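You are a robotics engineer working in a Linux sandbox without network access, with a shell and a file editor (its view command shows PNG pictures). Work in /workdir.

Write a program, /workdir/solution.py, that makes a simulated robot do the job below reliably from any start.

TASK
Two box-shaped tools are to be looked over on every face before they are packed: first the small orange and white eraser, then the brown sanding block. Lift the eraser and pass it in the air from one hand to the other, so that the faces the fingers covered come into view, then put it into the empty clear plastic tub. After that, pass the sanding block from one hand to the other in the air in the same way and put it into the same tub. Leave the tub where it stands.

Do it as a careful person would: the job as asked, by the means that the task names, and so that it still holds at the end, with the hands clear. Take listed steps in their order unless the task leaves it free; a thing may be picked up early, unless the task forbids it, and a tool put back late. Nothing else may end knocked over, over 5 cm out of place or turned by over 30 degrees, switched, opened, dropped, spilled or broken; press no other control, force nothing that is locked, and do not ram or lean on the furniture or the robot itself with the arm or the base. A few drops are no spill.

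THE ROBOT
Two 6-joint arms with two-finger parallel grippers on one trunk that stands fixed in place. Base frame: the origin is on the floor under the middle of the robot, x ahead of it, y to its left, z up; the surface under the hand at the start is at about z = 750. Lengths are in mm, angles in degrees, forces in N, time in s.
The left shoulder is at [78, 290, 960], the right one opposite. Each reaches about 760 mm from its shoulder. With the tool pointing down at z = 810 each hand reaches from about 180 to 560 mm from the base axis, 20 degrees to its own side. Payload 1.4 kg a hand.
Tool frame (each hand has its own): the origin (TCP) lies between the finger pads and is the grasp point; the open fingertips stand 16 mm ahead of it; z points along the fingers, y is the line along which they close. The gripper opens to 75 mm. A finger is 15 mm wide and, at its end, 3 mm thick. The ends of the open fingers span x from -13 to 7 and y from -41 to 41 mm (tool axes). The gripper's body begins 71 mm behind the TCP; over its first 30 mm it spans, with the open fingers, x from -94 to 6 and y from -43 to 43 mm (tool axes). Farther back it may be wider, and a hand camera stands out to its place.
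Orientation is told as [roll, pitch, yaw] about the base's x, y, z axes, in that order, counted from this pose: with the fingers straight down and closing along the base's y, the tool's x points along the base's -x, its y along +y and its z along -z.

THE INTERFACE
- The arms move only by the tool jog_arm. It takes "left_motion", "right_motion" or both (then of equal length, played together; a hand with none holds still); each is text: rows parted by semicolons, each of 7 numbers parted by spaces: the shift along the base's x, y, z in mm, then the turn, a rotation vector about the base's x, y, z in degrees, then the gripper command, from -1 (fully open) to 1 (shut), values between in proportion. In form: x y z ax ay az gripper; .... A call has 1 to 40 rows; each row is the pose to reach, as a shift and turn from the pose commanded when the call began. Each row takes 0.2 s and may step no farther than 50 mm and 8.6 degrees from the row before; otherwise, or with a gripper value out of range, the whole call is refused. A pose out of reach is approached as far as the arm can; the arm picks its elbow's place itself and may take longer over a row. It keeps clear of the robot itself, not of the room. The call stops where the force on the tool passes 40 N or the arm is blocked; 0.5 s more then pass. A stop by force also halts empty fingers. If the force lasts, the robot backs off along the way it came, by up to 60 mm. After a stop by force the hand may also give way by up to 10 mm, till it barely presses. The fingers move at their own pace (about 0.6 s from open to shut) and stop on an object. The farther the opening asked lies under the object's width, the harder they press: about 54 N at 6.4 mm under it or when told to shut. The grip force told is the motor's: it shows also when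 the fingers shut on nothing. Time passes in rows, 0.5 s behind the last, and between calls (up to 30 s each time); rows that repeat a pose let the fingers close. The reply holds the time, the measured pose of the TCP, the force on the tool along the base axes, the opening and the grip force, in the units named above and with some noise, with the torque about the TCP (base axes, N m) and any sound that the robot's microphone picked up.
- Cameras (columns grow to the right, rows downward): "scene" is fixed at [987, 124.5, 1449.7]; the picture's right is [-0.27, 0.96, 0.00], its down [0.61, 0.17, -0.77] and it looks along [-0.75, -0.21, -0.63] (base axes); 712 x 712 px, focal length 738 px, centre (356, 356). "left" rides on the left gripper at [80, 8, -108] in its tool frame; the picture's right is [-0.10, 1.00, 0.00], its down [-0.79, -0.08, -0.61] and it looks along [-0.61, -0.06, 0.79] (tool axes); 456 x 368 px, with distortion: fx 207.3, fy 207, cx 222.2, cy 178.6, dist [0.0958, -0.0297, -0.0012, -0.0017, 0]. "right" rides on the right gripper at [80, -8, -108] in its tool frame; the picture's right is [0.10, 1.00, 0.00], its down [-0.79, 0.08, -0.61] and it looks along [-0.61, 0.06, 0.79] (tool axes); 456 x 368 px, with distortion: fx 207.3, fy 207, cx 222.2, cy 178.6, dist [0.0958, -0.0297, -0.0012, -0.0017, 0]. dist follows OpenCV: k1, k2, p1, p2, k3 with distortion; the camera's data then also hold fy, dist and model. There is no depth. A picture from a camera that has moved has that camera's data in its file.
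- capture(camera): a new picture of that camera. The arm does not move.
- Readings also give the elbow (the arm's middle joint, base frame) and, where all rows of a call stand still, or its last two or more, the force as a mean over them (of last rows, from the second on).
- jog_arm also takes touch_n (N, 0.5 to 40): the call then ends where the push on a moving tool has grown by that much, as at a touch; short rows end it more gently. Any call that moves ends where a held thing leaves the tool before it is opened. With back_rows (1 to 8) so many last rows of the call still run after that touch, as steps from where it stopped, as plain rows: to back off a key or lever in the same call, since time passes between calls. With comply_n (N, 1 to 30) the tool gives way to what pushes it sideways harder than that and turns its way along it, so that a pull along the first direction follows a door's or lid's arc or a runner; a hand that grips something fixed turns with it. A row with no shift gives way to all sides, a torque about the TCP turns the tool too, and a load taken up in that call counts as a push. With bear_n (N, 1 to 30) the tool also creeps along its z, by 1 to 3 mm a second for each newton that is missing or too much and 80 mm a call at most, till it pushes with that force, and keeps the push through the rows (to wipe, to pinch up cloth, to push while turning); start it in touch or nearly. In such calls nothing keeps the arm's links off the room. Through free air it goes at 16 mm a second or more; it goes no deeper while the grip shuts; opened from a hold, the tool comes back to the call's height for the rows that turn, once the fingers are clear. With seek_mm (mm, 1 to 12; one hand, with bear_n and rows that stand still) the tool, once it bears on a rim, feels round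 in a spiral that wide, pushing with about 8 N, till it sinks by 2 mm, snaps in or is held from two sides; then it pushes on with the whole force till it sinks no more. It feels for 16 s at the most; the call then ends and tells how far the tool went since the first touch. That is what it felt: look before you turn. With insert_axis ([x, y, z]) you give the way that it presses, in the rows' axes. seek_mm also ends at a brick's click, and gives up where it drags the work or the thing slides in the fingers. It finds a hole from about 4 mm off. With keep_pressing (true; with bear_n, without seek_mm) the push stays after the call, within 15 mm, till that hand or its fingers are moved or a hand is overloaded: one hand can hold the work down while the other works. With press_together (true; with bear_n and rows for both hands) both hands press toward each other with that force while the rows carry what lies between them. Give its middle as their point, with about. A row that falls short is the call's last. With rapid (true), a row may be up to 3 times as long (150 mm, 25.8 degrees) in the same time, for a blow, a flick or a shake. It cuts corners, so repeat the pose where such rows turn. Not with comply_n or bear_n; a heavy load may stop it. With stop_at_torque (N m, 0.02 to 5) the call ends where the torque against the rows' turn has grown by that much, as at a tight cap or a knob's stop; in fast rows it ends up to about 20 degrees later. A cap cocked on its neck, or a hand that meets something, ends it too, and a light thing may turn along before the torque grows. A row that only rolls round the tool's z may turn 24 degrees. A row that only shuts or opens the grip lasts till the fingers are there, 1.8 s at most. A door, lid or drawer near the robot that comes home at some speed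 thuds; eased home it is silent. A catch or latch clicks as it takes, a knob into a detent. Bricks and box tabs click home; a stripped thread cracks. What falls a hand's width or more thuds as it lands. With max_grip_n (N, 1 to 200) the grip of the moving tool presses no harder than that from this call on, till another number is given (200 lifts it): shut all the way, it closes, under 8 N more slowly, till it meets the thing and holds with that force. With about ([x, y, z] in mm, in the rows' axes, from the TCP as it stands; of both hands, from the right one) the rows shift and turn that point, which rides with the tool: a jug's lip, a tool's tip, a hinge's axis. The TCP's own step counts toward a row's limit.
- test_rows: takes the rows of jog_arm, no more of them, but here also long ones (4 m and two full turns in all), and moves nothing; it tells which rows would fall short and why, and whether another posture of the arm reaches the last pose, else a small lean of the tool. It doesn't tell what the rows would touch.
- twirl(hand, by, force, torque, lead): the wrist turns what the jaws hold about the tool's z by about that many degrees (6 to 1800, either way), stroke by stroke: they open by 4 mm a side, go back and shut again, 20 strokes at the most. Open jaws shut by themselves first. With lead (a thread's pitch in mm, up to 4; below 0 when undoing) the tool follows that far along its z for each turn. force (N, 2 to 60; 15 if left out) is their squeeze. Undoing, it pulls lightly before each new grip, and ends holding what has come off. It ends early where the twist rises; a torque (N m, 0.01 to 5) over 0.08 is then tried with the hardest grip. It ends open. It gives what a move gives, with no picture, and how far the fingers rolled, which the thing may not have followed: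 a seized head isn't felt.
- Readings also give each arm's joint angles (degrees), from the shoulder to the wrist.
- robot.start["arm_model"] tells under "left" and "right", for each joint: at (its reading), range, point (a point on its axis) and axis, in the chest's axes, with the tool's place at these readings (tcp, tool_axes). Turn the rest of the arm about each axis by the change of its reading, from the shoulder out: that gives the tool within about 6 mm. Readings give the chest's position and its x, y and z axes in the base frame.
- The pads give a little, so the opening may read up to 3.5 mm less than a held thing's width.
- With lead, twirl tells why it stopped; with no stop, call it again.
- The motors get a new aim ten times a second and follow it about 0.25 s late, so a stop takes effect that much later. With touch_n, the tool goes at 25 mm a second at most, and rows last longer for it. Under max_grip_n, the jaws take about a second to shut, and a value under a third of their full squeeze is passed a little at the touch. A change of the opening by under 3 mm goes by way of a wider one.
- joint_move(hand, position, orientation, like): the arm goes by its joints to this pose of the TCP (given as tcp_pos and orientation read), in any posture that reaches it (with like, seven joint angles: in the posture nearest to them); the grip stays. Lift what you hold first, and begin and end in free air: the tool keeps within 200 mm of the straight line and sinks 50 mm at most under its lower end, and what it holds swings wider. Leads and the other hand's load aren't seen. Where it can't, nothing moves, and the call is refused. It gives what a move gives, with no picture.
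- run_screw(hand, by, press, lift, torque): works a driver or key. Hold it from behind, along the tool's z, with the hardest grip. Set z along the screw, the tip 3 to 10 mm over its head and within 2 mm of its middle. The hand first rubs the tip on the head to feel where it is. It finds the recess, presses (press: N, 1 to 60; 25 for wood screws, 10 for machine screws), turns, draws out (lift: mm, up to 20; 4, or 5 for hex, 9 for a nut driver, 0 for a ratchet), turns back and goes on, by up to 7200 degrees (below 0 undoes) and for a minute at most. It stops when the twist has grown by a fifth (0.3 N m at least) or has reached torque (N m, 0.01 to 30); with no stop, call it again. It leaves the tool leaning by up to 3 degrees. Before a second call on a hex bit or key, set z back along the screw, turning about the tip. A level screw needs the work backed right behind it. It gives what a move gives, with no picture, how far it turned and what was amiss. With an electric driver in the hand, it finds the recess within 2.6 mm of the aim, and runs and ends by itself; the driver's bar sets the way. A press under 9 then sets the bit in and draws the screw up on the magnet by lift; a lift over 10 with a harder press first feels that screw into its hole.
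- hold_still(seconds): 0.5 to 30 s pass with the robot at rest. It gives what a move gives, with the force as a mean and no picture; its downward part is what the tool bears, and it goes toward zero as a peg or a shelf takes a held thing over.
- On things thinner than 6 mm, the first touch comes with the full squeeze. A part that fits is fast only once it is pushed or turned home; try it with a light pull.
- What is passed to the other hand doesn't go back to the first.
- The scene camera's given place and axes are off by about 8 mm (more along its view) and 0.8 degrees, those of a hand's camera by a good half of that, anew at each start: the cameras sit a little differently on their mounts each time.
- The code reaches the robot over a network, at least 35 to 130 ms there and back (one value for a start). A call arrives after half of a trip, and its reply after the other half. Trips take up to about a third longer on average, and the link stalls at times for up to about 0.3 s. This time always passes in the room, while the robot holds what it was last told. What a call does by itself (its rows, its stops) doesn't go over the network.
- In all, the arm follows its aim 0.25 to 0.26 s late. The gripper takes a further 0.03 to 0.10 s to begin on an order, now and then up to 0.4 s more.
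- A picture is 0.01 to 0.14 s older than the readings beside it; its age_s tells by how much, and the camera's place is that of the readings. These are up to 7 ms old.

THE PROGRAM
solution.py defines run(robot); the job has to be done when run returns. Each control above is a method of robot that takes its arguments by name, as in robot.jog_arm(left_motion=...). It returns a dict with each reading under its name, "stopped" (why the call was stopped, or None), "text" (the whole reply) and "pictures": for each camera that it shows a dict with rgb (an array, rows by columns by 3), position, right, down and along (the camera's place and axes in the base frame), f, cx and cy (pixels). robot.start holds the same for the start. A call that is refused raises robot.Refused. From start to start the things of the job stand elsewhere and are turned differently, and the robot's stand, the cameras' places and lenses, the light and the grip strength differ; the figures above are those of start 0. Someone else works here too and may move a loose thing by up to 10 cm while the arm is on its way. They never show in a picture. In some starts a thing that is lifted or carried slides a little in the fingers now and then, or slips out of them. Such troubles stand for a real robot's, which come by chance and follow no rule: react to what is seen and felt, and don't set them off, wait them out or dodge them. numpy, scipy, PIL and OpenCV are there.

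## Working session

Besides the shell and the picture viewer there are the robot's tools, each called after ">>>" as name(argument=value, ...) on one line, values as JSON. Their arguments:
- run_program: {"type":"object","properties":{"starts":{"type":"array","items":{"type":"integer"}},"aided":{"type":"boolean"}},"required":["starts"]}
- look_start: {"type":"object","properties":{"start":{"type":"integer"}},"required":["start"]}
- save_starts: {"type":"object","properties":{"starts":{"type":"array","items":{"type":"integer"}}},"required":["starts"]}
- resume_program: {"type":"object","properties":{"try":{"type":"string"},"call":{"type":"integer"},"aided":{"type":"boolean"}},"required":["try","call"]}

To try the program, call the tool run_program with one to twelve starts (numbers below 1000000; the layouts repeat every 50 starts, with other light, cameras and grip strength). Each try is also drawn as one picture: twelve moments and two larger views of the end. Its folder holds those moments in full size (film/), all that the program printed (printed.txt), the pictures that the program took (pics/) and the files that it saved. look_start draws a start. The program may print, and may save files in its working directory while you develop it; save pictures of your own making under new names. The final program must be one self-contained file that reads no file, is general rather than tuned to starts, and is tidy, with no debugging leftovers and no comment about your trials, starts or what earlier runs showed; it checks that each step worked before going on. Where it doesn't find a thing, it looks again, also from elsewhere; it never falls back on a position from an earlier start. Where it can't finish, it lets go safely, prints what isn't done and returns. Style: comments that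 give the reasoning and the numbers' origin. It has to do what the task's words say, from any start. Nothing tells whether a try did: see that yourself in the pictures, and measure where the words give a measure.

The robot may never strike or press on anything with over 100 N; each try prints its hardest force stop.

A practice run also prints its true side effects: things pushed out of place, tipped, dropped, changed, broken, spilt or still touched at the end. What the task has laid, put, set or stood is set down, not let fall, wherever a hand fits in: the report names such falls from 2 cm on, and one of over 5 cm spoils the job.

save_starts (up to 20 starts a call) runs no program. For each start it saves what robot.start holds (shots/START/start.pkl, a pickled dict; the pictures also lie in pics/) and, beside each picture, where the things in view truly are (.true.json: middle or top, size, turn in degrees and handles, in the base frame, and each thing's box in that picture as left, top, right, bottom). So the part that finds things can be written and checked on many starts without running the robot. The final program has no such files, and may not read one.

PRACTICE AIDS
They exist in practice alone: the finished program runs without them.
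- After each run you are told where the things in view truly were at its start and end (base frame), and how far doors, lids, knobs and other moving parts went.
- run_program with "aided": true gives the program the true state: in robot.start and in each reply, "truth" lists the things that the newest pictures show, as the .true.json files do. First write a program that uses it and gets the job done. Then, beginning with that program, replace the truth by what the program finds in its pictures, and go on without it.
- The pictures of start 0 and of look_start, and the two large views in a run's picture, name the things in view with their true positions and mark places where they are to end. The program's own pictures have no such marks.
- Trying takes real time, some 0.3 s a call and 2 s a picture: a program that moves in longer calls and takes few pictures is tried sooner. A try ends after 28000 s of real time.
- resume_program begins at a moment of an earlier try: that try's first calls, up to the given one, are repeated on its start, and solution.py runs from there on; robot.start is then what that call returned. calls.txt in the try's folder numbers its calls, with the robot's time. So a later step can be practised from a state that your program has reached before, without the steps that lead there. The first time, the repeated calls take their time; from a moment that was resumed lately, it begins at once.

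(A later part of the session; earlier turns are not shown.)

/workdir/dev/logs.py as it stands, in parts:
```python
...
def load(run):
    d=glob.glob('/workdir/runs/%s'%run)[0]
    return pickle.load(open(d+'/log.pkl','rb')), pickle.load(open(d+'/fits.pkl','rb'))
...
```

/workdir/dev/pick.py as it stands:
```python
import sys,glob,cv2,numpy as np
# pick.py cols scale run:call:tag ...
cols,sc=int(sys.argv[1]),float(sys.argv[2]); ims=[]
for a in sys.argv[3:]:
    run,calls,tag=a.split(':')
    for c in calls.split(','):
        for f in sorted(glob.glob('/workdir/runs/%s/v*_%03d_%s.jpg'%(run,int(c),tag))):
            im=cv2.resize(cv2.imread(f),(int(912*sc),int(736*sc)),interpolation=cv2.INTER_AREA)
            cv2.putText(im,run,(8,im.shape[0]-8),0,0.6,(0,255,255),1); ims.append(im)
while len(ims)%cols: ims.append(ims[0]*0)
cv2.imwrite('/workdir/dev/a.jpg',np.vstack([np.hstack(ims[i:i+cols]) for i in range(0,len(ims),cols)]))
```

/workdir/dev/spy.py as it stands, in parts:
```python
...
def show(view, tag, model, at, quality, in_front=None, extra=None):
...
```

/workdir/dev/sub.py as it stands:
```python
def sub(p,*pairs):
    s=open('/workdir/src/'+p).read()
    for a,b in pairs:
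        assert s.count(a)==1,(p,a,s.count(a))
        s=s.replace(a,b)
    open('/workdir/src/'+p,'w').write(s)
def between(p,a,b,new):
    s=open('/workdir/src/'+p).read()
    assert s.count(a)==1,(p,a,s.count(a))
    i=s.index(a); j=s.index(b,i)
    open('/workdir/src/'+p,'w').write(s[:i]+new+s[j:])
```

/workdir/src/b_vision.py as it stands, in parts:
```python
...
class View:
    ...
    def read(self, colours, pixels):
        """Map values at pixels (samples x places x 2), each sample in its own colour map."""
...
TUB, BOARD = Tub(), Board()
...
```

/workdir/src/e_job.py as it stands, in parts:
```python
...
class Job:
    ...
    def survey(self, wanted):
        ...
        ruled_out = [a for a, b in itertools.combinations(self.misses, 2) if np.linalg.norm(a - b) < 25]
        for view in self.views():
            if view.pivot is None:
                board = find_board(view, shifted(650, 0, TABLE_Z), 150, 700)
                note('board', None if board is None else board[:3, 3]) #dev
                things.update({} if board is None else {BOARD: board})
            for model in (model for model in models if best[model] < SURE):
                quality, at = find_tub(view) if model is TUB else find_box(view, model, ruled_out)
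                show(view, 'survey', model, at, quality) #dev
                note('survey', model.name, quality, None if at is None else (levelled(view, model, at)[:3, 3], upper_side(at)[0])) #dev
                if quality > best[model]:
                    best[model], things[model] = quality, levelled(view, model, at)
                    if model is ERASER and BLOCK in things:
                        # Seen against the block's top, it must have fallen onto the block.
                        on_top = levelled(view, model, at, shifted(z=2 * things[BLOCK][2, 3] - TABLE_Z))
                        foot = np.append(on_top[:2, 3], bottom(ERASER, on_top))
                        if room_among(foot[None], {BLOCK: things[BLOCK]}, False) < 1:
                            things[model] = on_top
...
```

```bash
cd /workdir; grep -v '    go\|  steer\|travel off\|watch' runs/035_start253/notes.txt | cut -c1-150 | sed -n 1,62p | grep -v "survey sand"; ls runs/035_start253/ | grep 'tub.jpg'; python3 dev/pick.py 2 1 035_start253:85:tub 026_start137:129:tub 2>&1 | tail -3
```

```text
[0] left mount 0.86
[0] right mount 0.86
[3] board [638.   0. 750.]
[3] survey tub 0.00 None
[3] survey eraser 0.00 None
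[6] survey tub 0.65 (array([ 713.7, -136.7,  750. ]), 2)
[6] survey eraser 0.54 (array([588.5, -17. , 756. ]), 2)
[8] survey tub 0.62 (array([690.8, 158.6, 750. ]), 2)
[8] survey eraser 0.34 (array([699.1, 151.7, 756. ]), 2)
[10] survey tub 0.62 (array([700. , -46.3, 750. ]), 2)
[10] survey eraser 0.97 (array([ 554.3, -211.7,  756. ]), 2)
[12] survey tub 0.94 (array([446.5, -28.8, 750. ]), 2)
[12] grasps [('left', np.float64(2436.1), -34, 8), ('right', np.float64(5.2), 24, 15)]
[16] hover 1.00 [ 20.8 -19.3  -9.1] [0.1 4.1 2.6]
[16] nearboard [ -34.  -211.7    0. ]
[16] neartub 0.24 [ 4.7 -2.1 -0.3]
[16] grasp right 46.28 23.47 15.60 [-18.6  -0.3] [ 1.  30.9]
[20] TROUBLE the eraser is not where the right hand last saw it
[24] board [638.   0. 750.]
[24] survey tub 0.00 None
[24] survey eraser 0.00 None
[27] survey tub 0.59 (array([642.3,  24.4, 750. ]), 2)
[27] survey eraser 0.40 (array([512.2, 304.4, 756. ]), 2)
[29] survey tub 0.83 (array([637.1, 149.8, 750. ]), 2)
[29] survey eraser 0.56 (array([704.1, 403.8, 756. ]), 2)
[31] survey eraser 0.41 (array([ 541.9, -160.9,  761. ]), 1)
[33] survey eraser 0.60 (array([ 522. , -156.2,  756. ]), 2)
[37] survey eraser 0.41 (array([ 598.1, -311.6,  756. ]), 2)
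[39] survey eraser 0.89 (array([ 542.7, -163.1,  756. ]), 2)
[39] grasps [('left', np.float64(1807.9), -27, 12), ('right', np.float64(5.1), 24, 26)]
[42] hover 1.00 [  8.6 -14.3  -8.6] [-0.1  4.   0.8]
[42] nearboard [ -20.  -163.1    0. ]
[42] neartub 0.69 [-5.3  5.8 -3.1]
[42] grasp right 8.47 22.38 20.35 [-21.4  -0.7] [1. 0.]
[57] closed right 21.00 [21.3 -0.   3.4]
[58] lift [0. 0. 0.] 39.77 39.77
[60] passing 105.46 9.33 10.96 [-1.6 29.3 47.6  0.  -0.3  0.3] pitch -14.48 [22.3  0.   6. ]
[65] pass 120.00 1.00 [-20.9  -3.7  25. ] [ 0.2 -1.4 -1. ]
[67] pass 75.00 1.00 [-0.1 -1.8 -1.2] [ 1.3 -1.6 -1.6]
[78] closed left 10.60 [22.7 -0.   6.1]
[83] placing 73.03 13.54 12.68 [50.3  4.8] [-118.9   -1.7  -21.8   -7.5] 0.47 floor 4.00
[85] TROUBLE the tub is not where it was seen
[88] board [638.   0. 750.]
[88] survey tub 0.00 None
[91] survey tub 0.68 (array([ 618. , -128.1,  750. ]), 2)
[93] survey tub 0.69 (array([ 691.6, -564.4,  750. ]), 2)
[95] survey tub 0.96 (array([446.3, -36.3, 750. ]), 2)
[97] placing 28.31 18.71 13.44 [49.4  8.7] [-114.    -0.6   -9.2   -9.1] 0.35 floor 4.00
[99] tub 0.98 [16.5 13.2 -2.1] [ 1.9  0.9 -3.4] shown 0.87
[99] placing 34.40 15.37 12.14 [50.   8.3] [-115.1    5.6   -8.6  -12. ] 0.41 floor 4.00
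[111] after 0.94 0.91 [50.2  7.5 11. ] [50.   8.3 20.4] 1
[113] board [638.   0. 750.]
v013_016_neartub.jpg
v029_042_neartub.jpg
v046_085_tub.jpg
v047_085_tub.jpg
v058_099_tub.jpg
v071_123_neartub.jpg
v086_160_tub.jpg
```

View /workdir/dev/a.jpg

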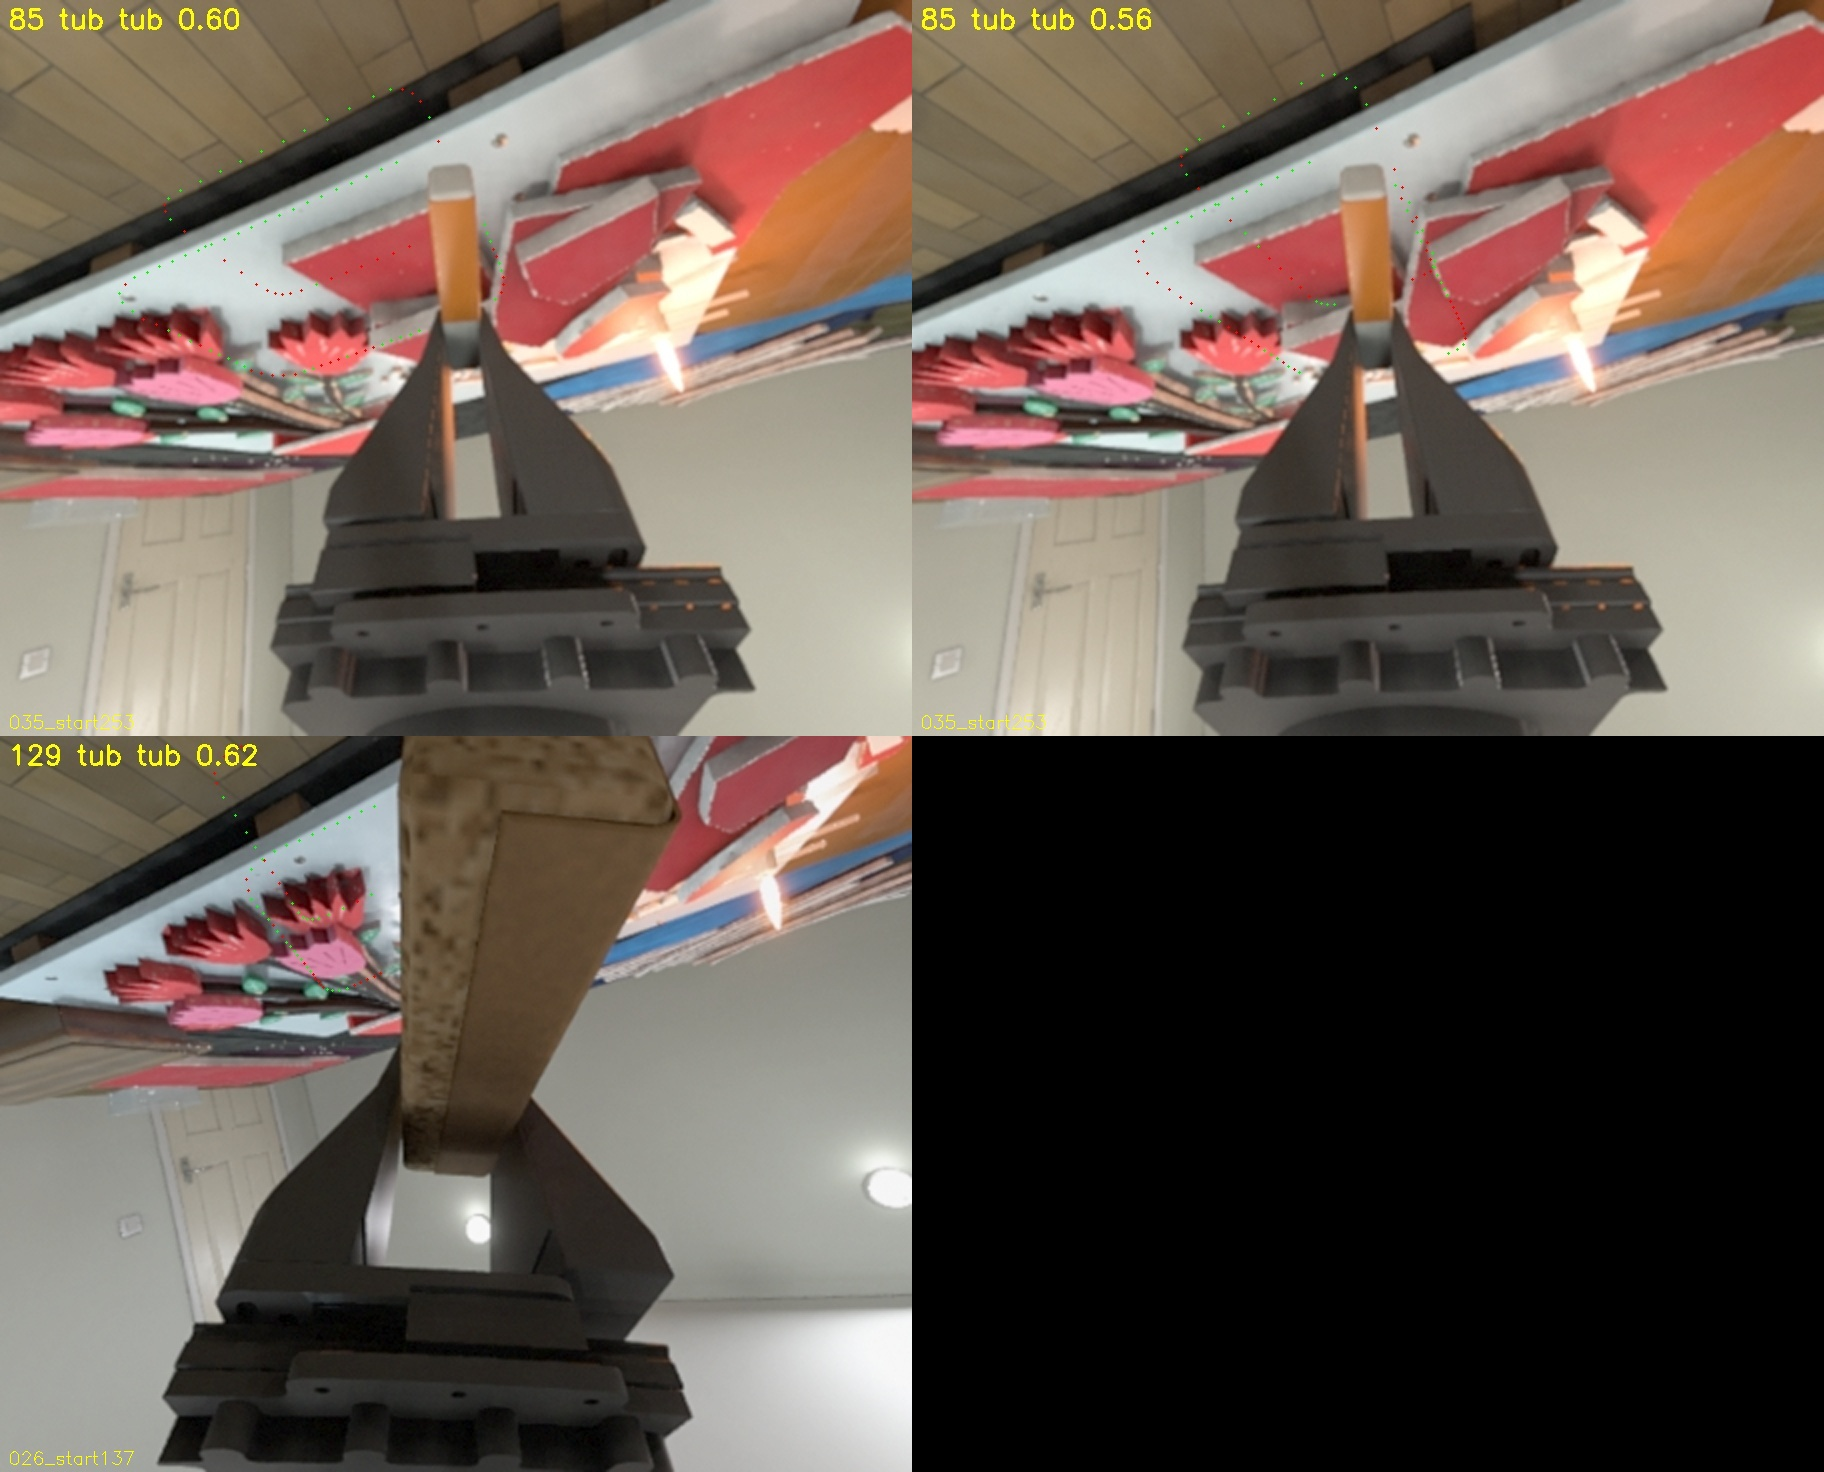

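```bash
cd /workdir; cat > dev/t_tb.py <<'EOF'
import glob,re,numpy as np,pickle
T=[];F=[]
for d in sorted(glob.glob('/workdir/runs/0[23]*')):
    try: t=open(d+'/notes.txt').read(); u=pickle.load(open(d+'/log.pkl','rb'))[0][2]['truth']
    except Exception: continue
    tub=[x['centre'] for x in u if x['name']=='scrap tub']
    if not tub: continue
    b=None
    for l in t.split('\n'):
        m=re.match(r'\[\d+\] board (None|\[\s*([\d.]+))',l)
        if m: b=None if m[1]=='None' else float(m[2]); F.append((np.nan,0)) if b is None else None
        m=re.match(r'\[\d+\] survey tub ([\d.]+) \(array\(\[([^\]]*)\]',l)
        if m and b:
            p=np.array(m[2].split(','),float); q=float(m[1])
            (T if np.linalg.norm(p[:2]-tub[0][:2])<65 else F).append((b-p[0],q))
T=np.array(T);F=np.array(F); print('no board',np.isnan(F[:,0]).sum())
print('true gap',len(T),np.sort(T[:,0])[:12].round(),'q',np.sort(T[:,1])[:10]); print('false',F[F[:,1]>.62].round(2).tolist())
EOF
python3 dev/t_tb.py; sleep 400; cat dev/o1.txt
```

```text
no board 0
true gap 571 [ 78.  89.  95.  99.  99.  99. 100. 100. 100. 103. 103. 103.] q [0.53 0.56 0.58 0.6  0.6  0.61 0.62 0.62 0.64 0.65]
false [[-25.9, 0.7], [-29.9, 0.72], [-25.7, 0.7], [-106.7, 0.72], [-25.4, 0.68], [-30.0, 0.72], [-26.2, 0.71], [-56.3, 0.69], [-28.1, 0.7], [-104.9, 0.74], [-26.2, 0.7], [-160.9, 0.87], [-27.0, 0.71], [-26.8, 0.69], [19.6, 0.77], [-101.5, 0.68], [-76.0, 0.72], [-77.3, 0.7], [-83.6, 0.63], [-75.4, 0.66], [-99.8, 0.68], [-76.7, 0.67], [-102.1, 0.68], [-75.7, 0.63], [-75.9, 0.67], [-75.3, 0.64], [-100.2, 0.71], [-100.6, 0.73], [-75.7, 0.66], [-101.2, 0.69], [-58.3, 0.63], [-89.1, 0.7], [-94.1, 0.65], [34.2, 0.68], [-75.8, 0.67], [-101.7, 0.67], [-58.6, 0.65], [-17.3, 0.79], [27.1, 0.66], [14.4, 0.72], [-13.7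, 0.82], [-40.3, 0.78], [13.1, 0.67], [39.8, 0.65], [13.0, 0.65], [13.6, 0.68], [-12.5, 0.67], [16.3, 0.63], [-123.8, 0.65], [-58.6, 0.68], [-35.3, 0.67], [-59.1, 0.63], [-48.1, 0.68], [-45.7, 0.68], [-145.5, 0.69], [-53.1, 0.7], [-34.6, 0.69], [-33.9, 0.64], [-45.5, 0.72], [-58.2, 0.69], [-35.7, 0.7], [-61.1, 0.64], [-43.8, 0.69], [-42.3, 0.65], [-56.0, 0.68], [-36.1, 0.68], [119.4, 0.68], [-162.3, 0.67], [-52.5, 0.71], [-35.1, 0.65], [-33.8, 0.68], [-94.6, 0.67], [-135.1, 0.63], [-95.2, 0.73], [-75.7, 0.65], [0.9, 0.83], [20.0, 0.68], [-53.6, 0.69], [-63.2, 0.69], [14.6, 0.66], [-18.4, 0.63], [-108.0, 0.7], [-17.4, 0.71], [-67.6, 0.64], [29.0, 0.65], [-63.6, 0.67]]
sanding block n 160 right&sure 159 right&fair 1 below fair 0 wrong&>fair 0
    239 q 0.77 off 36 yaw 0 up 2
tub n 160 right&sure 159 right&fair 1 below fair 0 wrong&>fair 0
    239 q 0.77 off 31 yaw 0 up 2
```

```bash
cd /workdir; cat > dev/ed.py <<'EOF'
exec(open('/workdir/dev/sub.py').read())
sub('e_job.py',
('''                show(view, 'survey', model, at, quality) #dev
''','''                # The board's edges can pass for the tub, whose middle must be half its width in front of them.
                if quality and model is TUB and BOARD in things and at[0, 3] + TUB.SEAM[1] > things[BOARD][0, 3]:
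                    quality -= 0.2
                show(view, 'survey', model, at, quality) #dev
'''))
EOF
python3 dev/ed.py; ./build.sh dev/spy.py; grep -n "def survey" -A 42 src/e_job.py | grep -v '#dev'
```

```text
74:    def survey(self, wanted):
75-        """Find the wanted things anew, and on the way any other box that the hands must keep clear of."""
76-        held = [hand.box for hand in self.hands.values()]
77-        models = [model for model in (TUB, BLOCK, ERASER) if model not in held and model not in self.packed]
78-        best, things = dict.fromkeys(models, FAIR), {}
79-        # Where the box has twice turned out not to be, there is a look-alike.
80-        ruled_out = [a for a, b in itertools.combinations(self.misses, 2) if np.linalg.norm(a - b) < 25]
81-        for view in self.views():
82-            if view.pivot is None:
83-                board = find_board(view, shifted(650, 0, TABLE_Z), 150, 700)
85-                things.update({} if board is None else {BOARD: board})
86-            for model in (model for model in models if best[model] < SURE):
87-                quality, at = find_tub(view) if model is TUB else find_box(view, model, ruled_out)
88-                # The board's edges can pass for the tub, whose middle must be half its width in front of them.
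89-                if quality and model is TUB and BOARD in things and at[0, 3] + TUB.SEAM[1] > things[BOARD][0, 3]:
90-                    quality -= 0.2
93-                if quality > best[model]:
94-                    best[model], things[model] = quality, levelled(view, model, at)
95-                    if model is ERASER and BLOCK in things:
96-                        # Seen against the block's top, it must have fallen onto the block.
97-                        on_top = levelled(view, model, at, shifted(z=2 * things[BLOCK][2, 3] - TABLE_Z))
98-                        foot = np.append(on_top[:2, 3], bottom(ERASER, on_top))
99-                        if room_among(foot[None], {BLOCK: things[BLOCK]}, False) < 1:
100-                            things[model] = on_top
101-            # If steps keep failing, the scene camera may err widely; what a hand sees then counts for more.
102-            if view.pivot is None and min(hand.failures for hand in self.hands.values()) >= 2:
103-                best = dict.fromkeys(models, FAIR)
104-            if all(best[model] >= SURE for model in wanted):
105-                break
106-        for model in wanted:
107-            if model not in things:
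108-                self.misses = []
109-                raise Trouble("the %s was not found" % model.name)
110-        things[TUB] = same_way_round(things[TUB], self.things.get(TUB, things[TUB]))
111-        self.things, self.stale = things, False
112-
113-    def in_tub_things(self, tub):
114-        return {TUB: tub, **{box: tub @ at for box, at in self.packed.items()}}
115-
116-    # ------------------------------------------------------------ the steps
```

>>> run_program(starts=[164,165,166,167,168,169,170,171,172,173,175,239], aided=true)

```text
start 164: the program ran to its end; ended at 211 s after 119 calls; force stops 0; side effects: none; picture: runs/037_start164/film.png
truly, at the start (base frame, mm): eraser middle [573.0, -208.0, 756.0], turned 12.0 degrees; scrap tub middle [451.0, -26.0, 785.0], turned -123.0 degrees; sanding block middle [483.0, 171.0, 765.0], turned -1.0 degrees
truly, at the end (base frame, mm): eraser middle [457.0, -64.0, 765.0], turned -115.0 degrees; scrap tub middle [451.0, -26.0, 785.0], turned -123.0 degrees; sanding block middle [433.0, -30.0, 785.0], turned -129.0 degrees
truly, parts that move: wooden box lid turns from 0 (shut) to 100 (open) degrees: -0 at the start, -0 to -0 on the way, -0 at the end
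The sanding block has shifted in the left hand.
The sanding block has shifted in the right hand.
Done: the eraser was passed from hand to hand and is in the tub.
Done: the sanding block was passed from hand to hand and is in the tub.

start 165: the program ran to its end; ended at 220 s after 131 calls; force stops 0; side effects: none; picture: runs/037_start165/film.png
truly, at the start (base frame, mm): eraser middle [487.0, -257.0, 756.0], turned -140.0 degrees; scrap tub middle [367.0, 34.0, 785.0], turned -28.0 degrees; sanding block middle [447.0, 302.0, 765.0], turned 159.0 degrees
truly, at the end (base frame, mm): eraser middle [335.0, 22.0, 765.0], turned -27.0 degrees; scrap tub middle [367.0, 34.0, 785.0], turned -28.0 degrees; sanding block middle [381.0, 39.0, 785.0], turned -31.0 degrees; wooden box lid middle [700.0, -526.0, 819.0], turned to -0.0 degrees (shut 0.0, open 100.0)
truly, parts that move: wooden box lid turns from 0 (shut) to 100 (open) degrees: -0 at the start, -0 to -0 on the way, -0 at the end
The eraser has shifted in the left hand.
The sanding block has shifted in the left hand.
Done: the eraser was passed from hand to hand and is in the tub.
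Done: the sanding block was passed from hand to hand and is in the tub.

start 166: the program ran to its end; ended at 231 s after 115 calls; force stops 0; side effects: none; picture: runs/037_start166/film.png
truly, at the start (base frame, mm): eraser middle [393.0, -196.0, 756.0], turned -152.0 degrees; scrap tub middle [397.0, 38.0, 785.0], turned 71.0 degrees; sanding block middle [410.0, 342.0, 765.0], turned 167.0 degrees; foam offcut middle [679.0, 301.0, 819.0], turned 96.0 degrees; foam offcut middle [678.0, 183.0, 789.0], turned 3.0 degrees; foam offcut middle [704.0, 279.0, 810.0], turned 144.0 degrees; foam offcut middle [722.0, 179.0, 823.0], turned 94.0 degrees
truly, at the end (base frame, mm): eraser middle [422.0, 19.0, 765.0], turned -111.0 degrees; scrap tub middle [397.0, 38.0, 785.0], turned 71.0 degrees; sanding block middle [383.0, 44.0, 785.0], turned 71.0 degrees; wooden box lid middle [700.0, -476.0, 819.0], turned to -0.0 degrees (shut 0.0, open 100.0)
truly, parts that move: wooden box lid turns from 0 (shut) to 100 (open) degrees: -0 at the start, -0 to -0 on the way, -0 at the end
The sanding block is not where the left hand last saw it.
Done: the eraser was passed from hand to hand and is in the tub.
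Done: the sanding block was passed from hand to hand and is in the tub.

start 167: the program ran to its end; ended at 300 s after 175 calls; force stops 0; side effects: none; picture: runs/037_start167/film.png
truly, at the start (base frame, mm): eraser middle [405.0, -273.0, 756.0], turned 158.0 degrees; scrap tub middle [482.0, 134.0, 785.0], turned 1.0 degrees; sanding block middle [465.0, 294.0, 765.0], turned -125.0 degrees
truly, at the end (base frame, mm): eraser middle [496.0, 111.0, 765.0], turned 4.0 degrees; scrap tub middle [482.0, 134.0, 785.0], turned 1.0 degrees; sanding block middle [475.0, 137.0, 785.0], turned 3.0 degrees; wooden box lid middle [700.0, -476.0, 819.0], turned to -0.0 degrees (shut 0.0, open 100.0); wooden box middle [700.0, -476.0, 781.0], turned 85.0 degrees
truly, parts that move: wooden box lid turns from 0 (shut) to 100 (open) degrees: -0 at the start, -0 to -0 on the way, -0 at the end
The sanding block is not where the left hand last saw it.
The left hand was stopped: stopped in row 7 (left hand): the held thing left the tool; the commanded pose is now the measured one.
Done: the eraser was passed from hand to hand and is in the tub.
Done: the sanding block was passed from hand to hand and is in the tub.

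start 168: the program ran to its end; ended at 212 s after 110 calls; force stops 0; side effects: none; picture: runs/037_start168/film.png
truly, at the start (base frame, mm): eraser middle [363.0, -291.0, 756.0], turned -154.0 degrees; scrap tub middle [400.0, -48.0, 785.0], turned 93.0 degrees; sanding block middle [470.0, 260.0, 765.0], turned -80.0 degrees
truly, at the end (base frame, mm): eraser middle [432.0, -72.0, 765.0], turned -88.0 degrees; scrap tub middle [400.0, -48.0, 785.0], turned 93.0 degrees; sanding block middle [387.0, -48.0, 785.0], turned -91.0 degrees; wooden box lid middle [700.0, -576.0, 819.0], turned to -0.0 degrees (shut 0.0, open 100.0)
truly, parts that move: wooden box lid turns from 0 (shut) to 100 (open) degrees: -0 at the start, -0 to -0 on the way, -0 at the end
The eraser has shifted in the left hand.
The sanding block has shifted in the left hand.
Done: the eraser was passed from hand to hand and is in the tub.
Done: the sanding block was passed from hand to hand and is in the tub.

start 169: the program ran to its end; ended at 212 s after 117 calls; force stops 0; side effects: none; picture: runs/037_start169/film.png
truly, at the start (base frame, mm): eraser middle [446.0, -194.0, 756.0], turned -106.0 degrees; scrap tub middle [415.0, -4.0, 785.0], turned -167.0 degrees; sanding block middle [463.0, 222.0, 765.0], turned 88.0 degrees
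truly, at the end (base frame, mm): eraser middle [394.0, -37.0, 765.0], turned 13.0 degrees; scrap tub middle [415.0, -4.0, 785.0], turned -167.0 degrees; sanding block middle [419.0, 8.0, 785.0], turned -172.0 degrees
truly, parts that move: wooden box lid turns from 0 (shut) to 100 (open) degrees: -0 at the start, -0 to -0 on the way, -0 at the end
Done: the eraser was passed from hand to hand and is in the tub.
Done: the sanding block was passed from hand to hand and is in the tub.

start 170: the program ran to its end; ended at 230 s after 132 calls; force stops 0; side effects: none; picture: runs/037_start170/film.png
truly, at the start (base frame, mm): eraser middle [424.0, -310.0, 756.0], turned 165.0 degrees; scrap tub middle [514.0, -98.0, 785.0], turned 36.0 degrees; sanding block middle [482.0, 195.0, 765.0], turned 29.0 degrees
truly, at the end (base frame, mm): eraser middle [501.0, -144.0, 765.0], turned 32.0 degrees; scrap tub middle [514.0, -98.0, 785.0], turned 36.0 degrees; sanding block middle [518.0, -84.0, 785.0], turned -157.0 degrees; pot of red poster paint middle [400.0, 660.0, 771.0], turned 90.0 degrees
truly, parts that move: wooden box lid turns from 0 (shut) to 100 (open) degrees: -0 at the start, -0 to -0 on the way, -0 at the end
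The sanding block is not where the left hand last saw it.
Done: the eraser was passed from hand to hand and is in the tub.
Done: the sanding block was passed from hand to hand and is in the tub.

start 171: the program ran to its end; ended at 267 s after 151 calls; force stops 0; side effects: none; picture: runs/037_start171/film.png
truly, at the start (base frame, mm): eraser middle [552.0, -356.0, 756.0], turned 137.0 degrees; scrap tub middle [513.0, 29.0, 785.0], turned -32.0 degrees; sanding block middle [446.0, 247.0, 765.0], turned -159.0 degrees
truly, at the end (base frame, mm): eraser middle [491.0, 72.0, 765.0], turned -25.0 degrees; scrap tub middle [513.0, 29.0, 785.0], turned -32.0 degrees; sanding block middle [512.0, 21.0, 785.0], turned -16.0 degrees
truly, parts that move: wooden box lid turns from 0 (shut) to 100 (open) degrees: -0 at the start, -0 to -0 on the way, -0 at the end
The left hand was stopped: stopped in row 7 (left hand): the held thing left the tool; the commanded pose is now the measured one.
Done: the eraser was passed from hand to hand and is in the tub.
Done: the sanding block was passed from hand to hand and is in the tub.

start 172: the program ran to its end; ended at 208 s after 118 calls; force stops 0; side effects: none; picture: runs/037_start172/film.png
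truly, at the start (base frame, mm): eraser middle [561.0, -278.0, 756.0], turned 90.0 degrees; scrap tub middle [423.0, -45.0, 785.0], turned 19.0 degrees; sanding block middle [461.0, 200.0, 765.0], turned 169.0 degrees
truly, at the end (base frame, mm): eraser middle [407.0, -77.0, 765.0], turned 21.0 degrees; scrap tub middle [423.0, -45.0, 785.0], turned 19.0 degrees; sanding block middle [425.0, -31.0, 785.0], turned 12.0 degrees
truly, parts that move: wooden box lid turns from 0 (shut) to 100 (open) degrees: -0 at the start, -0 to -0 on the way, -0 at the end
Done: the eraser was passed from hand to hand and is in the tub.
Done: the sanding block was passed from hand to hand and is in the tub.

start 173: the program ran to its end; ended at 238 s after 122 calls; force stops 0; side effects: none; picture: runs/037_start173/film.png
truly, at the start (base frame, mm): eraser middle [531.0, -234.0, 756.0], turned -43.0 degrees; scrap tub middle [479.0, -68.0, 785.0], turned -130.0 degrees; sanding block middle [374.0, 207.0, 765.0], turned 48.0 degrees; foam offcut middle [679.0, 201.0, 819.0], turned 96.0 degrees; foam offcut middle [678.0, 83.0, 789.0], turned 3.0 degrees
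truly, at the end (base frame, mm): eraser middle [482.0, -107.0, 765.0], turned -126.0 degrees; scrap tub middle [479.0, -68.0, 785.0], turned -130.0 degrees; sanding block middle [472.0, -57.0, 785.0], turned -142.0 degrees; wooden box lid middle [700.0, -576.0, 819.0], turned to -0.0 degrees (shut 0.0, open 100.0)
truly, parts that move: wooden box lid turns from 0 (shut) to 100 (open) degrees: -0 at the start, -0 to -0 on the way, -0 at the end
The eraser is not where the right hand last saw it.
Done: the eraser was passed from hand to hand and is in the tub.
Done: the sanding block was passed from hand to hand and is in the tub.

start 175: the program ran to its end; ended at 232 s after 114 calls; force stops 0; side effects: none; picture: runs/037_start175/film.png
truly, at the start (base frame, mm): eraser middle [530.0, -163.0, 756.0], turned 168.0 degrees; scrap tub middle [583.0, 46.0, 785.0], turned 120.0 degrees; sanding block middle [528.0, 335.0, 765.0], turned 39.0 degrees
truly, at the end (base frame, mm): eraser middle [537.0, 73.0, 765.0], turned -71.0 degrees; scrap tub middle [583.0, 46.0, 785.0], turned 120.0 degrees; sanding block middle [592.0, 33.0, 785.0], turned -77.0 degrees
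truly, parts that move: wooden box lid turns from 0 (shut) to 100 (open) degrees: -0 at the start, -0 to -0 on the way, -0 at the end
Done: the eraser was passed from hand to hand and is in the tub.
Done: the sanding block was passed from hand to hand and is in the tub.

start 239: the program ran to its end; ended at 650 s after 303 calls; force stops 1, the hardest at 40 N; side effects: none; picture: runs/037_start239/film.png
truly, at the start (base frame, mm): eraser middle [420.0, -234.0, 756.0], turned 50.0 degrees; scrap tub middle [424.0, 33.0, 785.0], turned 69.0 degrees; sanding block middle [441.0, 244.0, 765.0], turned 93.0 degrees
truly, at the end (base frame, mm): eraser middle [448.0, 11.0, 765.0], turned 67.0 degrees; scrap tub middle [424.0, 33.0, 785.0], turned 69.0 degrees; sanding block middle [484.0, 321.0, 805.0], turned -157.0 degrees; pot of red poster paint middle [400.0, 710.0, 771.0], turned 90.0 degrees; pot of green poster paint middle [400.0, 800.0, 771.0], turned 90.0 degrees; unpainted foam flower head middle [570.0, 711.0, 759.0], turned 104.0 degrees; flat paint brush middle [475.0, 790.0, 755.0], turned 92.0 degrees
truly, parts that move: wooden box lid turns from 0 (shut) to 100 (open) degrees: -0 at the start, -0 to -0 on the way, -0 at the end
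The right hand does not see the sanding block.
The right hand did not get to where it was sent.
The left hand was stopped: stopped in row 2 (left hand): the force on the tool passed its limit at 40 N (the readings are from after the stop); the commanded pose is now the measured one.
No hand can get at the sanding block.
No hand can get at the sanding block.
No hand can get at the sanding block.
No hand can get at the sanding block.
No hand can get at the sanding block.
No hand can get at the sanding block.
No hand can get at the sanding block.
No hand can get at the sanding block.
No hand can get at the sanding block.
No hand can get at the sanding block.
No hand can get at the sanding block.
No hand can get at the sanding block.
No hand can get at the sanding block.
No hand can get at the sanding block.
No hand can get at the sanding block.
No hand can get at the sanding block.
No hand can get at the sanding block.
Done: the eraser was passed from hand to hand and is in the tub.
Not done: the sanding block is neither passed nor packed.
```

```bash
cd /workdir; grep -v '    go\|  steer' runs/037_start239/notes.txt | cut -c1-170 | awk '/after/{f=1} f' | head -50; grep 'mount\|pass ' runs/037_start239/notes.txt | head; ls runs/037_start239 | grep 'pass.jpg'
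```

```text
[58] after 0.90 0.86 [-21.6 -40.5   1.3] [ -8.  -26.2  17.1] 2
[59] left travel off [-6.3  2.5 -7.1] [-0.  0.  0.] margin 11.34
[60] board [636.   0. 750.]
[60] survey tub 0.77 (array([424.1,  63.5, 750. ]), 2)
[60] survey sanding block 0.78 (array([441.7, 279.7, 765. ]), 2)
[62] left travel off [ 1.6 -2.1 -4.9] [-0.  0. -0.] margin 10.65
[63] survey tub 0.48 (array([691.1,  39.2, 750. ]), 2)
[63] survey sanding block 0.61 (array([443.7, 257.5, 765. ]), 2)
[64] left travel off [2.3 0.3 1.5] [ 0. -0. -0.] margin 18.04
[65] survey tub 0.40 (array([737.8, -39.7, 750. ]), 2)
[65] survey sanding block 0.78 (array([445.9, 250.7, 765. ]), 2)
[66] left travel off [-1.1  0.2  0.1] [ 0. -0.  0.] margin 17.28
[67] survey tub 0.92 (array([431.4,  35.1, 750. ]), 2)
[67] survey sanding block 0.98 (array([439. , 244.3, 765. ]), 2)
[67] grasps [('left', np.float64(0.6), 25, 53), ('right', np.float64(1046.6), -16, 9)]
[68] left travel off [-0.3  2.1  4.6] [-0. -0.  0.] margin 16.77
[69] hover 1.00 [ 6.5  5.6 -1.6] [-1.  -1.3  0.1]
[69] nearboard [ -8.  244.3   0. ]
[69] neartub 0.00 [0. 0. 0.]
[69] grasp left 0.41 25.94 53.60 [ 2.2 -0. ] [1. 0.]
[72] watch sanding block 1.00 [-0.5 -1.7 -1.2] [1.3 0.7 0.2]
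[74] watch sanding block 1.00 [-0.4 -2.1 -0.1] [ 0.2  0.1 -0.3]
[76] watch sanding block 1.00 [-0.  -0.1  0.3] [ 0.2 -0.2  0. ]
[78] watch sanding block 0.76 [-0.2 -0.4 -0.6] [-0.   0.   0.1]
[79] closed left 61.00 [25.4  0.   8.3]
[80] lift [0. 0. 0.] 48.30 48.30
[82] load left 0.21 [25.4  0.   8.3] [-0.  -2.2 -0. ] op 61.50
[82] passing 36.41 18.95 14.45 [ 2.6  1.7 36.1  0.2 -0.2 -0.3] pitch -17.83 [20.6 -0.   4.3]
[83] left travel off [-2.8 -3.6 -4.3] [-0. -0.  0.] margin 24.72
[86] right travel off [ 1.7  0.  -1.9] [ 0. -0. -0.] margin 9.85
[87] pass 120.00 0.68 [30.5 33.3 48.9] [-13.4   9.4   5.2]
[88] right travel off [-5.7  9.  -1.7] [-0.   0.1  0. ] margin -4.68
[89] pass 75.00 0.42 [ -5.    3.2 -17.3] [-9.  15.5  0.1]
[90] right travel off [-9.2 -1.9 16. ] [-0.   0.1  0. ] margin -13.05
[91] pass 95.00 0.32 [-11.5  -3.5  11.9] [ 2.1 12.   8. ]
[91] TROUBLE the right hand does not see the sanding block
[93] left travel off [0.  0.7 3.4] [ 0. -0. -0.] margin 27.41
[94] right travel off [ 7.2 -3.4  5.2] [0. 0. 0.] margin 3.03
[95] board [636.   0. 750.]
[95] survey tub 0.79 (array([424.3,  63.8, 750. ]), 2)
[97] right travel off [-1.1  2.7 -6.3] [0. 0. 0.] margin 14.28
[98] survey tub 0.62 (array([ 489.7, -593.4,  750. ]), 2)
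[99] right travel off [ 1.7 -1.8  2.7] [-0. -0. -0.] margin 16.30
[100] survey tub 0.39 (array([ 745.1, -204.1,  750. ]), 2)
[101] right travel off [-1.   0.6  5.6] [-0. -0. -0.] margin 17.21
[102] survey tub 0.65 (array([434.7,  46.3, 750. ]), 2)
[103] right travel off [-0.1 -0.9 -1.6] [-0. -0.  0.] margin 18.10
[104] survey tub 0.88 (array([438.7,  59. , 750. ]), 2)
[105] passing 46.36 17.38 14.45 [-25.6  61.8  36.1   0.2  -0.1  -0.2] pitch -17.83 [20.6 -0.   4.3]
[106] right travel off [ 0.4 -0.5  2.4] [ 0.  0. -0.] margin 11.34
[0] left mount 0.90 [ 6.1  0.8 -9.4]
[0] right mount 0.87 [ 1.3 -0.6 -0.6]
[32] pass 120.00 1.00 [ 10.8   3.5 -19.4] [-1.1  0.8  1.7]
[34] pass 75.00 1.00 [ 3.4 -2.1  0.3] [-0.9  1.9  2.1]
[87] pass 120.00 0.68 [30.5 33.3 48.9] [-13.4   9.4   5.2]
[89] pass 75.00 0.42 [ -5.    3.2 -17.3] [-9.  15.5  0.1]
[91] pass 95.00 0.32 [-11.5  -3.5  11.9] [ 2.1 12.   8. ]
[111] pass 120.00 0.59 [14.  24.9 75.6] [ 0.5 -1.7 -3.6]
[113] pass 160.00 0.61 [36.9 50.1 28.7] [-15.3   9.3   5.5]
v017_032_pass.jpg
v018_034_pass.jpg
v047_087_pass.jpg
v048_089_pass.jpg
v049_091_pass.jpg
v057_111_pass.jpg
v058_113_pass.jpg
```

View /workdir/runs/037_start239/film.png

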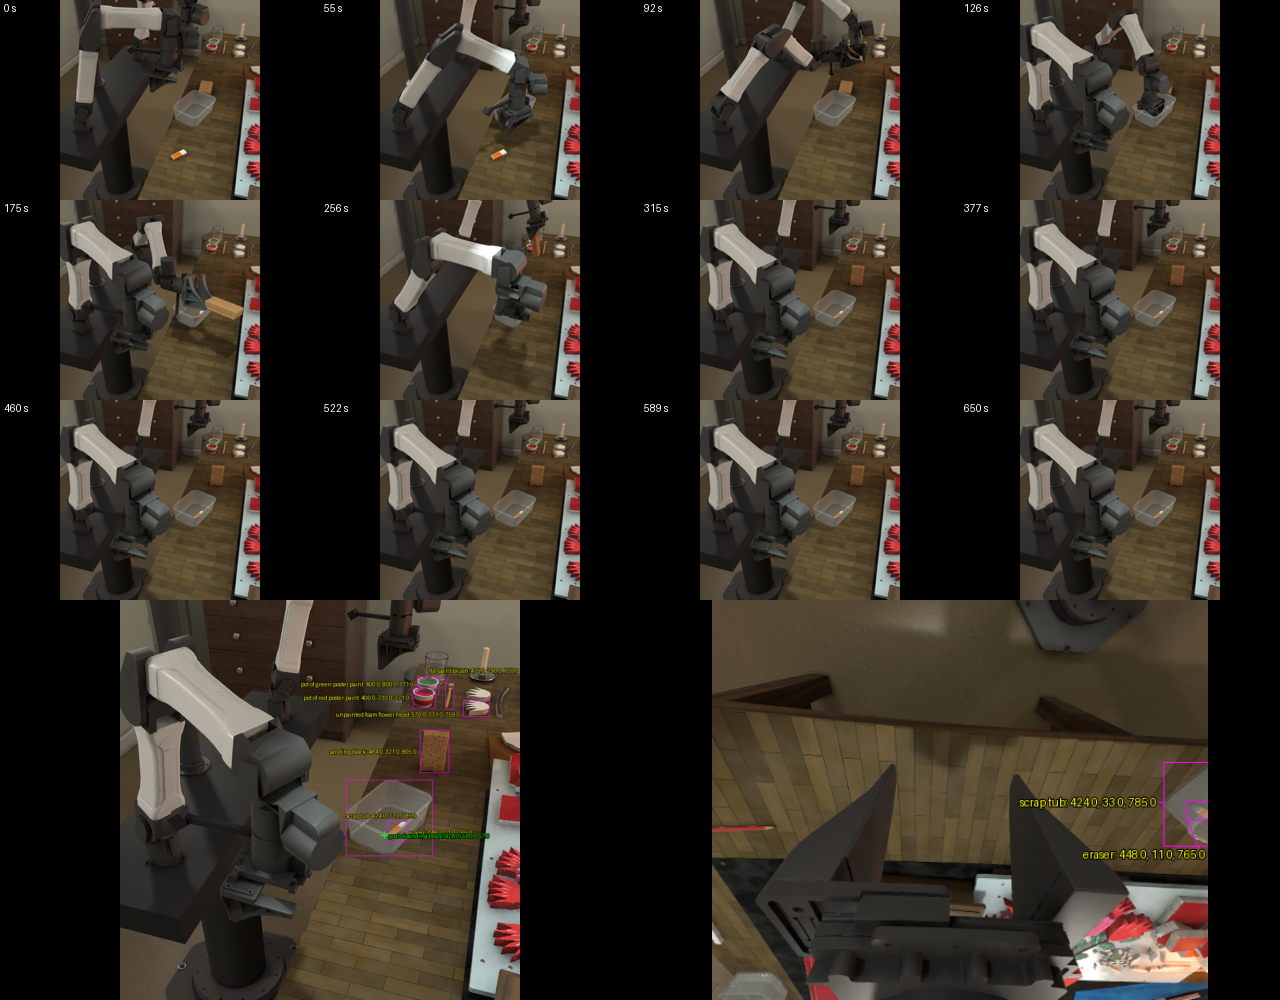

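```bash
cd /workdir; ls runs/037_start239 | grep '_0[78][0-9]_' | tr '\n' ' '; python3 dev/pick.py 3 0.62 037_start239:78:watch 037_start239:80:same 037_start239:82:load 037_start239:87:pass 037_start239:111:pass 037_start239:113:pass; python3 - <<'EOF'
import pickle,numpy as np
log=pickle.load(open('/workdir/runs/037_start239/log.pkl','rb'))
for n in list(range(77,88))+list(range(114,126)):
    name,k,r=log[n]; t=[x for x in r.get('truth',[]) if x['name']=='sanding block']
    print(n,name,k.get('camera',''),r.get('t'),r.get('left_tcp_pos'),r.get('left_orientation'),r.get('left_opening'),[(x['centre'],x['yaw'],x['tilt']) for x in t])
EOF
```

```text
v040_072_watch.jpg v041_074_watch.jpg v042_076_watch.jpg v043_078_watch.jpg v044_080_same.jpg v045_082_load.jpg v046_084_same.jpg v047_087_pass.jpg v048_089_pass.jpg 77 jog_arm  164.1 [441.6, 271.1, 769.4] [-1.0, 1.6, 96.4] 75.0 [([441.0, 244.0, 765.0], 93.0, 0)]
78 capture left None None None None [([441.0, 244.0, 765.0], 93.0, 0)]
79 jog_arm  166.7 [441.6, 271.0, 769.2] [-0.9, 1.5, 96.4] 61.0 [([441.0, 244.0, 765.0], 94.0, 0)]
80 capture left None None None None [([441.0, 244.0, 765.0], 94.0, 0)]
81 jog_arm  168.9 [435.1, 273.3, 866.7] [1.1, 1.2, 96.5] 61.5 [([431.0, 277.0, 807.0], 85.0, 82)]
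82 capture left None None None None [([431.0, 277.0, 807.0], 85.0, 82)]
83 jog_arm  175.5 [495.4, -194.7, 990.4] [-108.7, -64.8, 87.8] 61.1 [([557.0, -212.0, 997.0], 157.0, 165)]
84 capture left None None None None [([557.0, -212.0, 997.0], 157.0, 165)]
85 jog_arm  176.9 [495.0, -195.2, 990.7] [-108.8, -64.8, 87.8] 61.1 [([557.0, -212.0, 997.0], 157.0, 165)]
86 jog_arm  181.3 [494.9, -195.6, 990.6] [-108.8, -64.8, 87.8] 61.1 [([557.0, -212.0, 997.0], 157.0, 165)]
87 capture right None None None None [([557.0, -212.0, 997.0], 157.0, 165)]
114 jog_arm  248.8 [464.5, -137.8, 992.6] [-105.0, -66.1, 93.5] 61.0 [([529.0, -145.0, 1000.0], 167.0, 164)]
115 jog_arm  249.6 [464.5, -137.8, 992.5] [-105.0, -66.1, 93.5] 61.0 [([529.0, -145.0, 1000.0], 167.0, 164)]
116 hold_still  251.2 [464.5, -137.7, 992.2] [-105.0, -66.1, 93.5] 61.0 [([529.0, -145.0, 1000.0], 167.0, 164)]
117 jog_arm  256.1 [418.8, 458.0, 968.2] [-1.0, -18.8, 1.4] 61.1 [([447.0, 454.0, 913.0], 170.0, 103)]
118 jog_arm  260.1 [418.7, 459.2, 968.7] [-0.9, -18.8, 1.4] 61.1 [([447.0, 455.0, 914.0], 170.0, 103)]
119 capture scene None None None None [([447.0, 455.0, 914.0], 170.0, 103)]
120 jog_arm  262.1 [418.8, 459.3, 968.9] [-0.9, -18.9, 1.4] 61.1 [([447.0, 455.0, 914.0], 170.0, 103)]
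121 jog_arm  263.8 [418.6, 458.5, 968.8] [-0.9, -18.8, 1.3] 61.1 [([447.0, 455.0, 914.0], 170.0, 103)]
122 capture right None None None None [([447.0, 455.0, 914.0], 170.0, 103)]
123 jog_arm  266.0 [419.1, 459.0, 970.0] [-0.8, -19.0, 1.3] 61.1 [([447.0, 455.0, 916.0], 170.0, 103)]
124 capture right None None None None [([447.0, 455.0, 916.0], 170.0, 103)]
125 jog_arm  268.6 [419.1, 459.2, 970.3] [-0.8, -19.0, 1.3] 61.1 [([447.0, 455.0, 916.0], 170.0, 103)]
```

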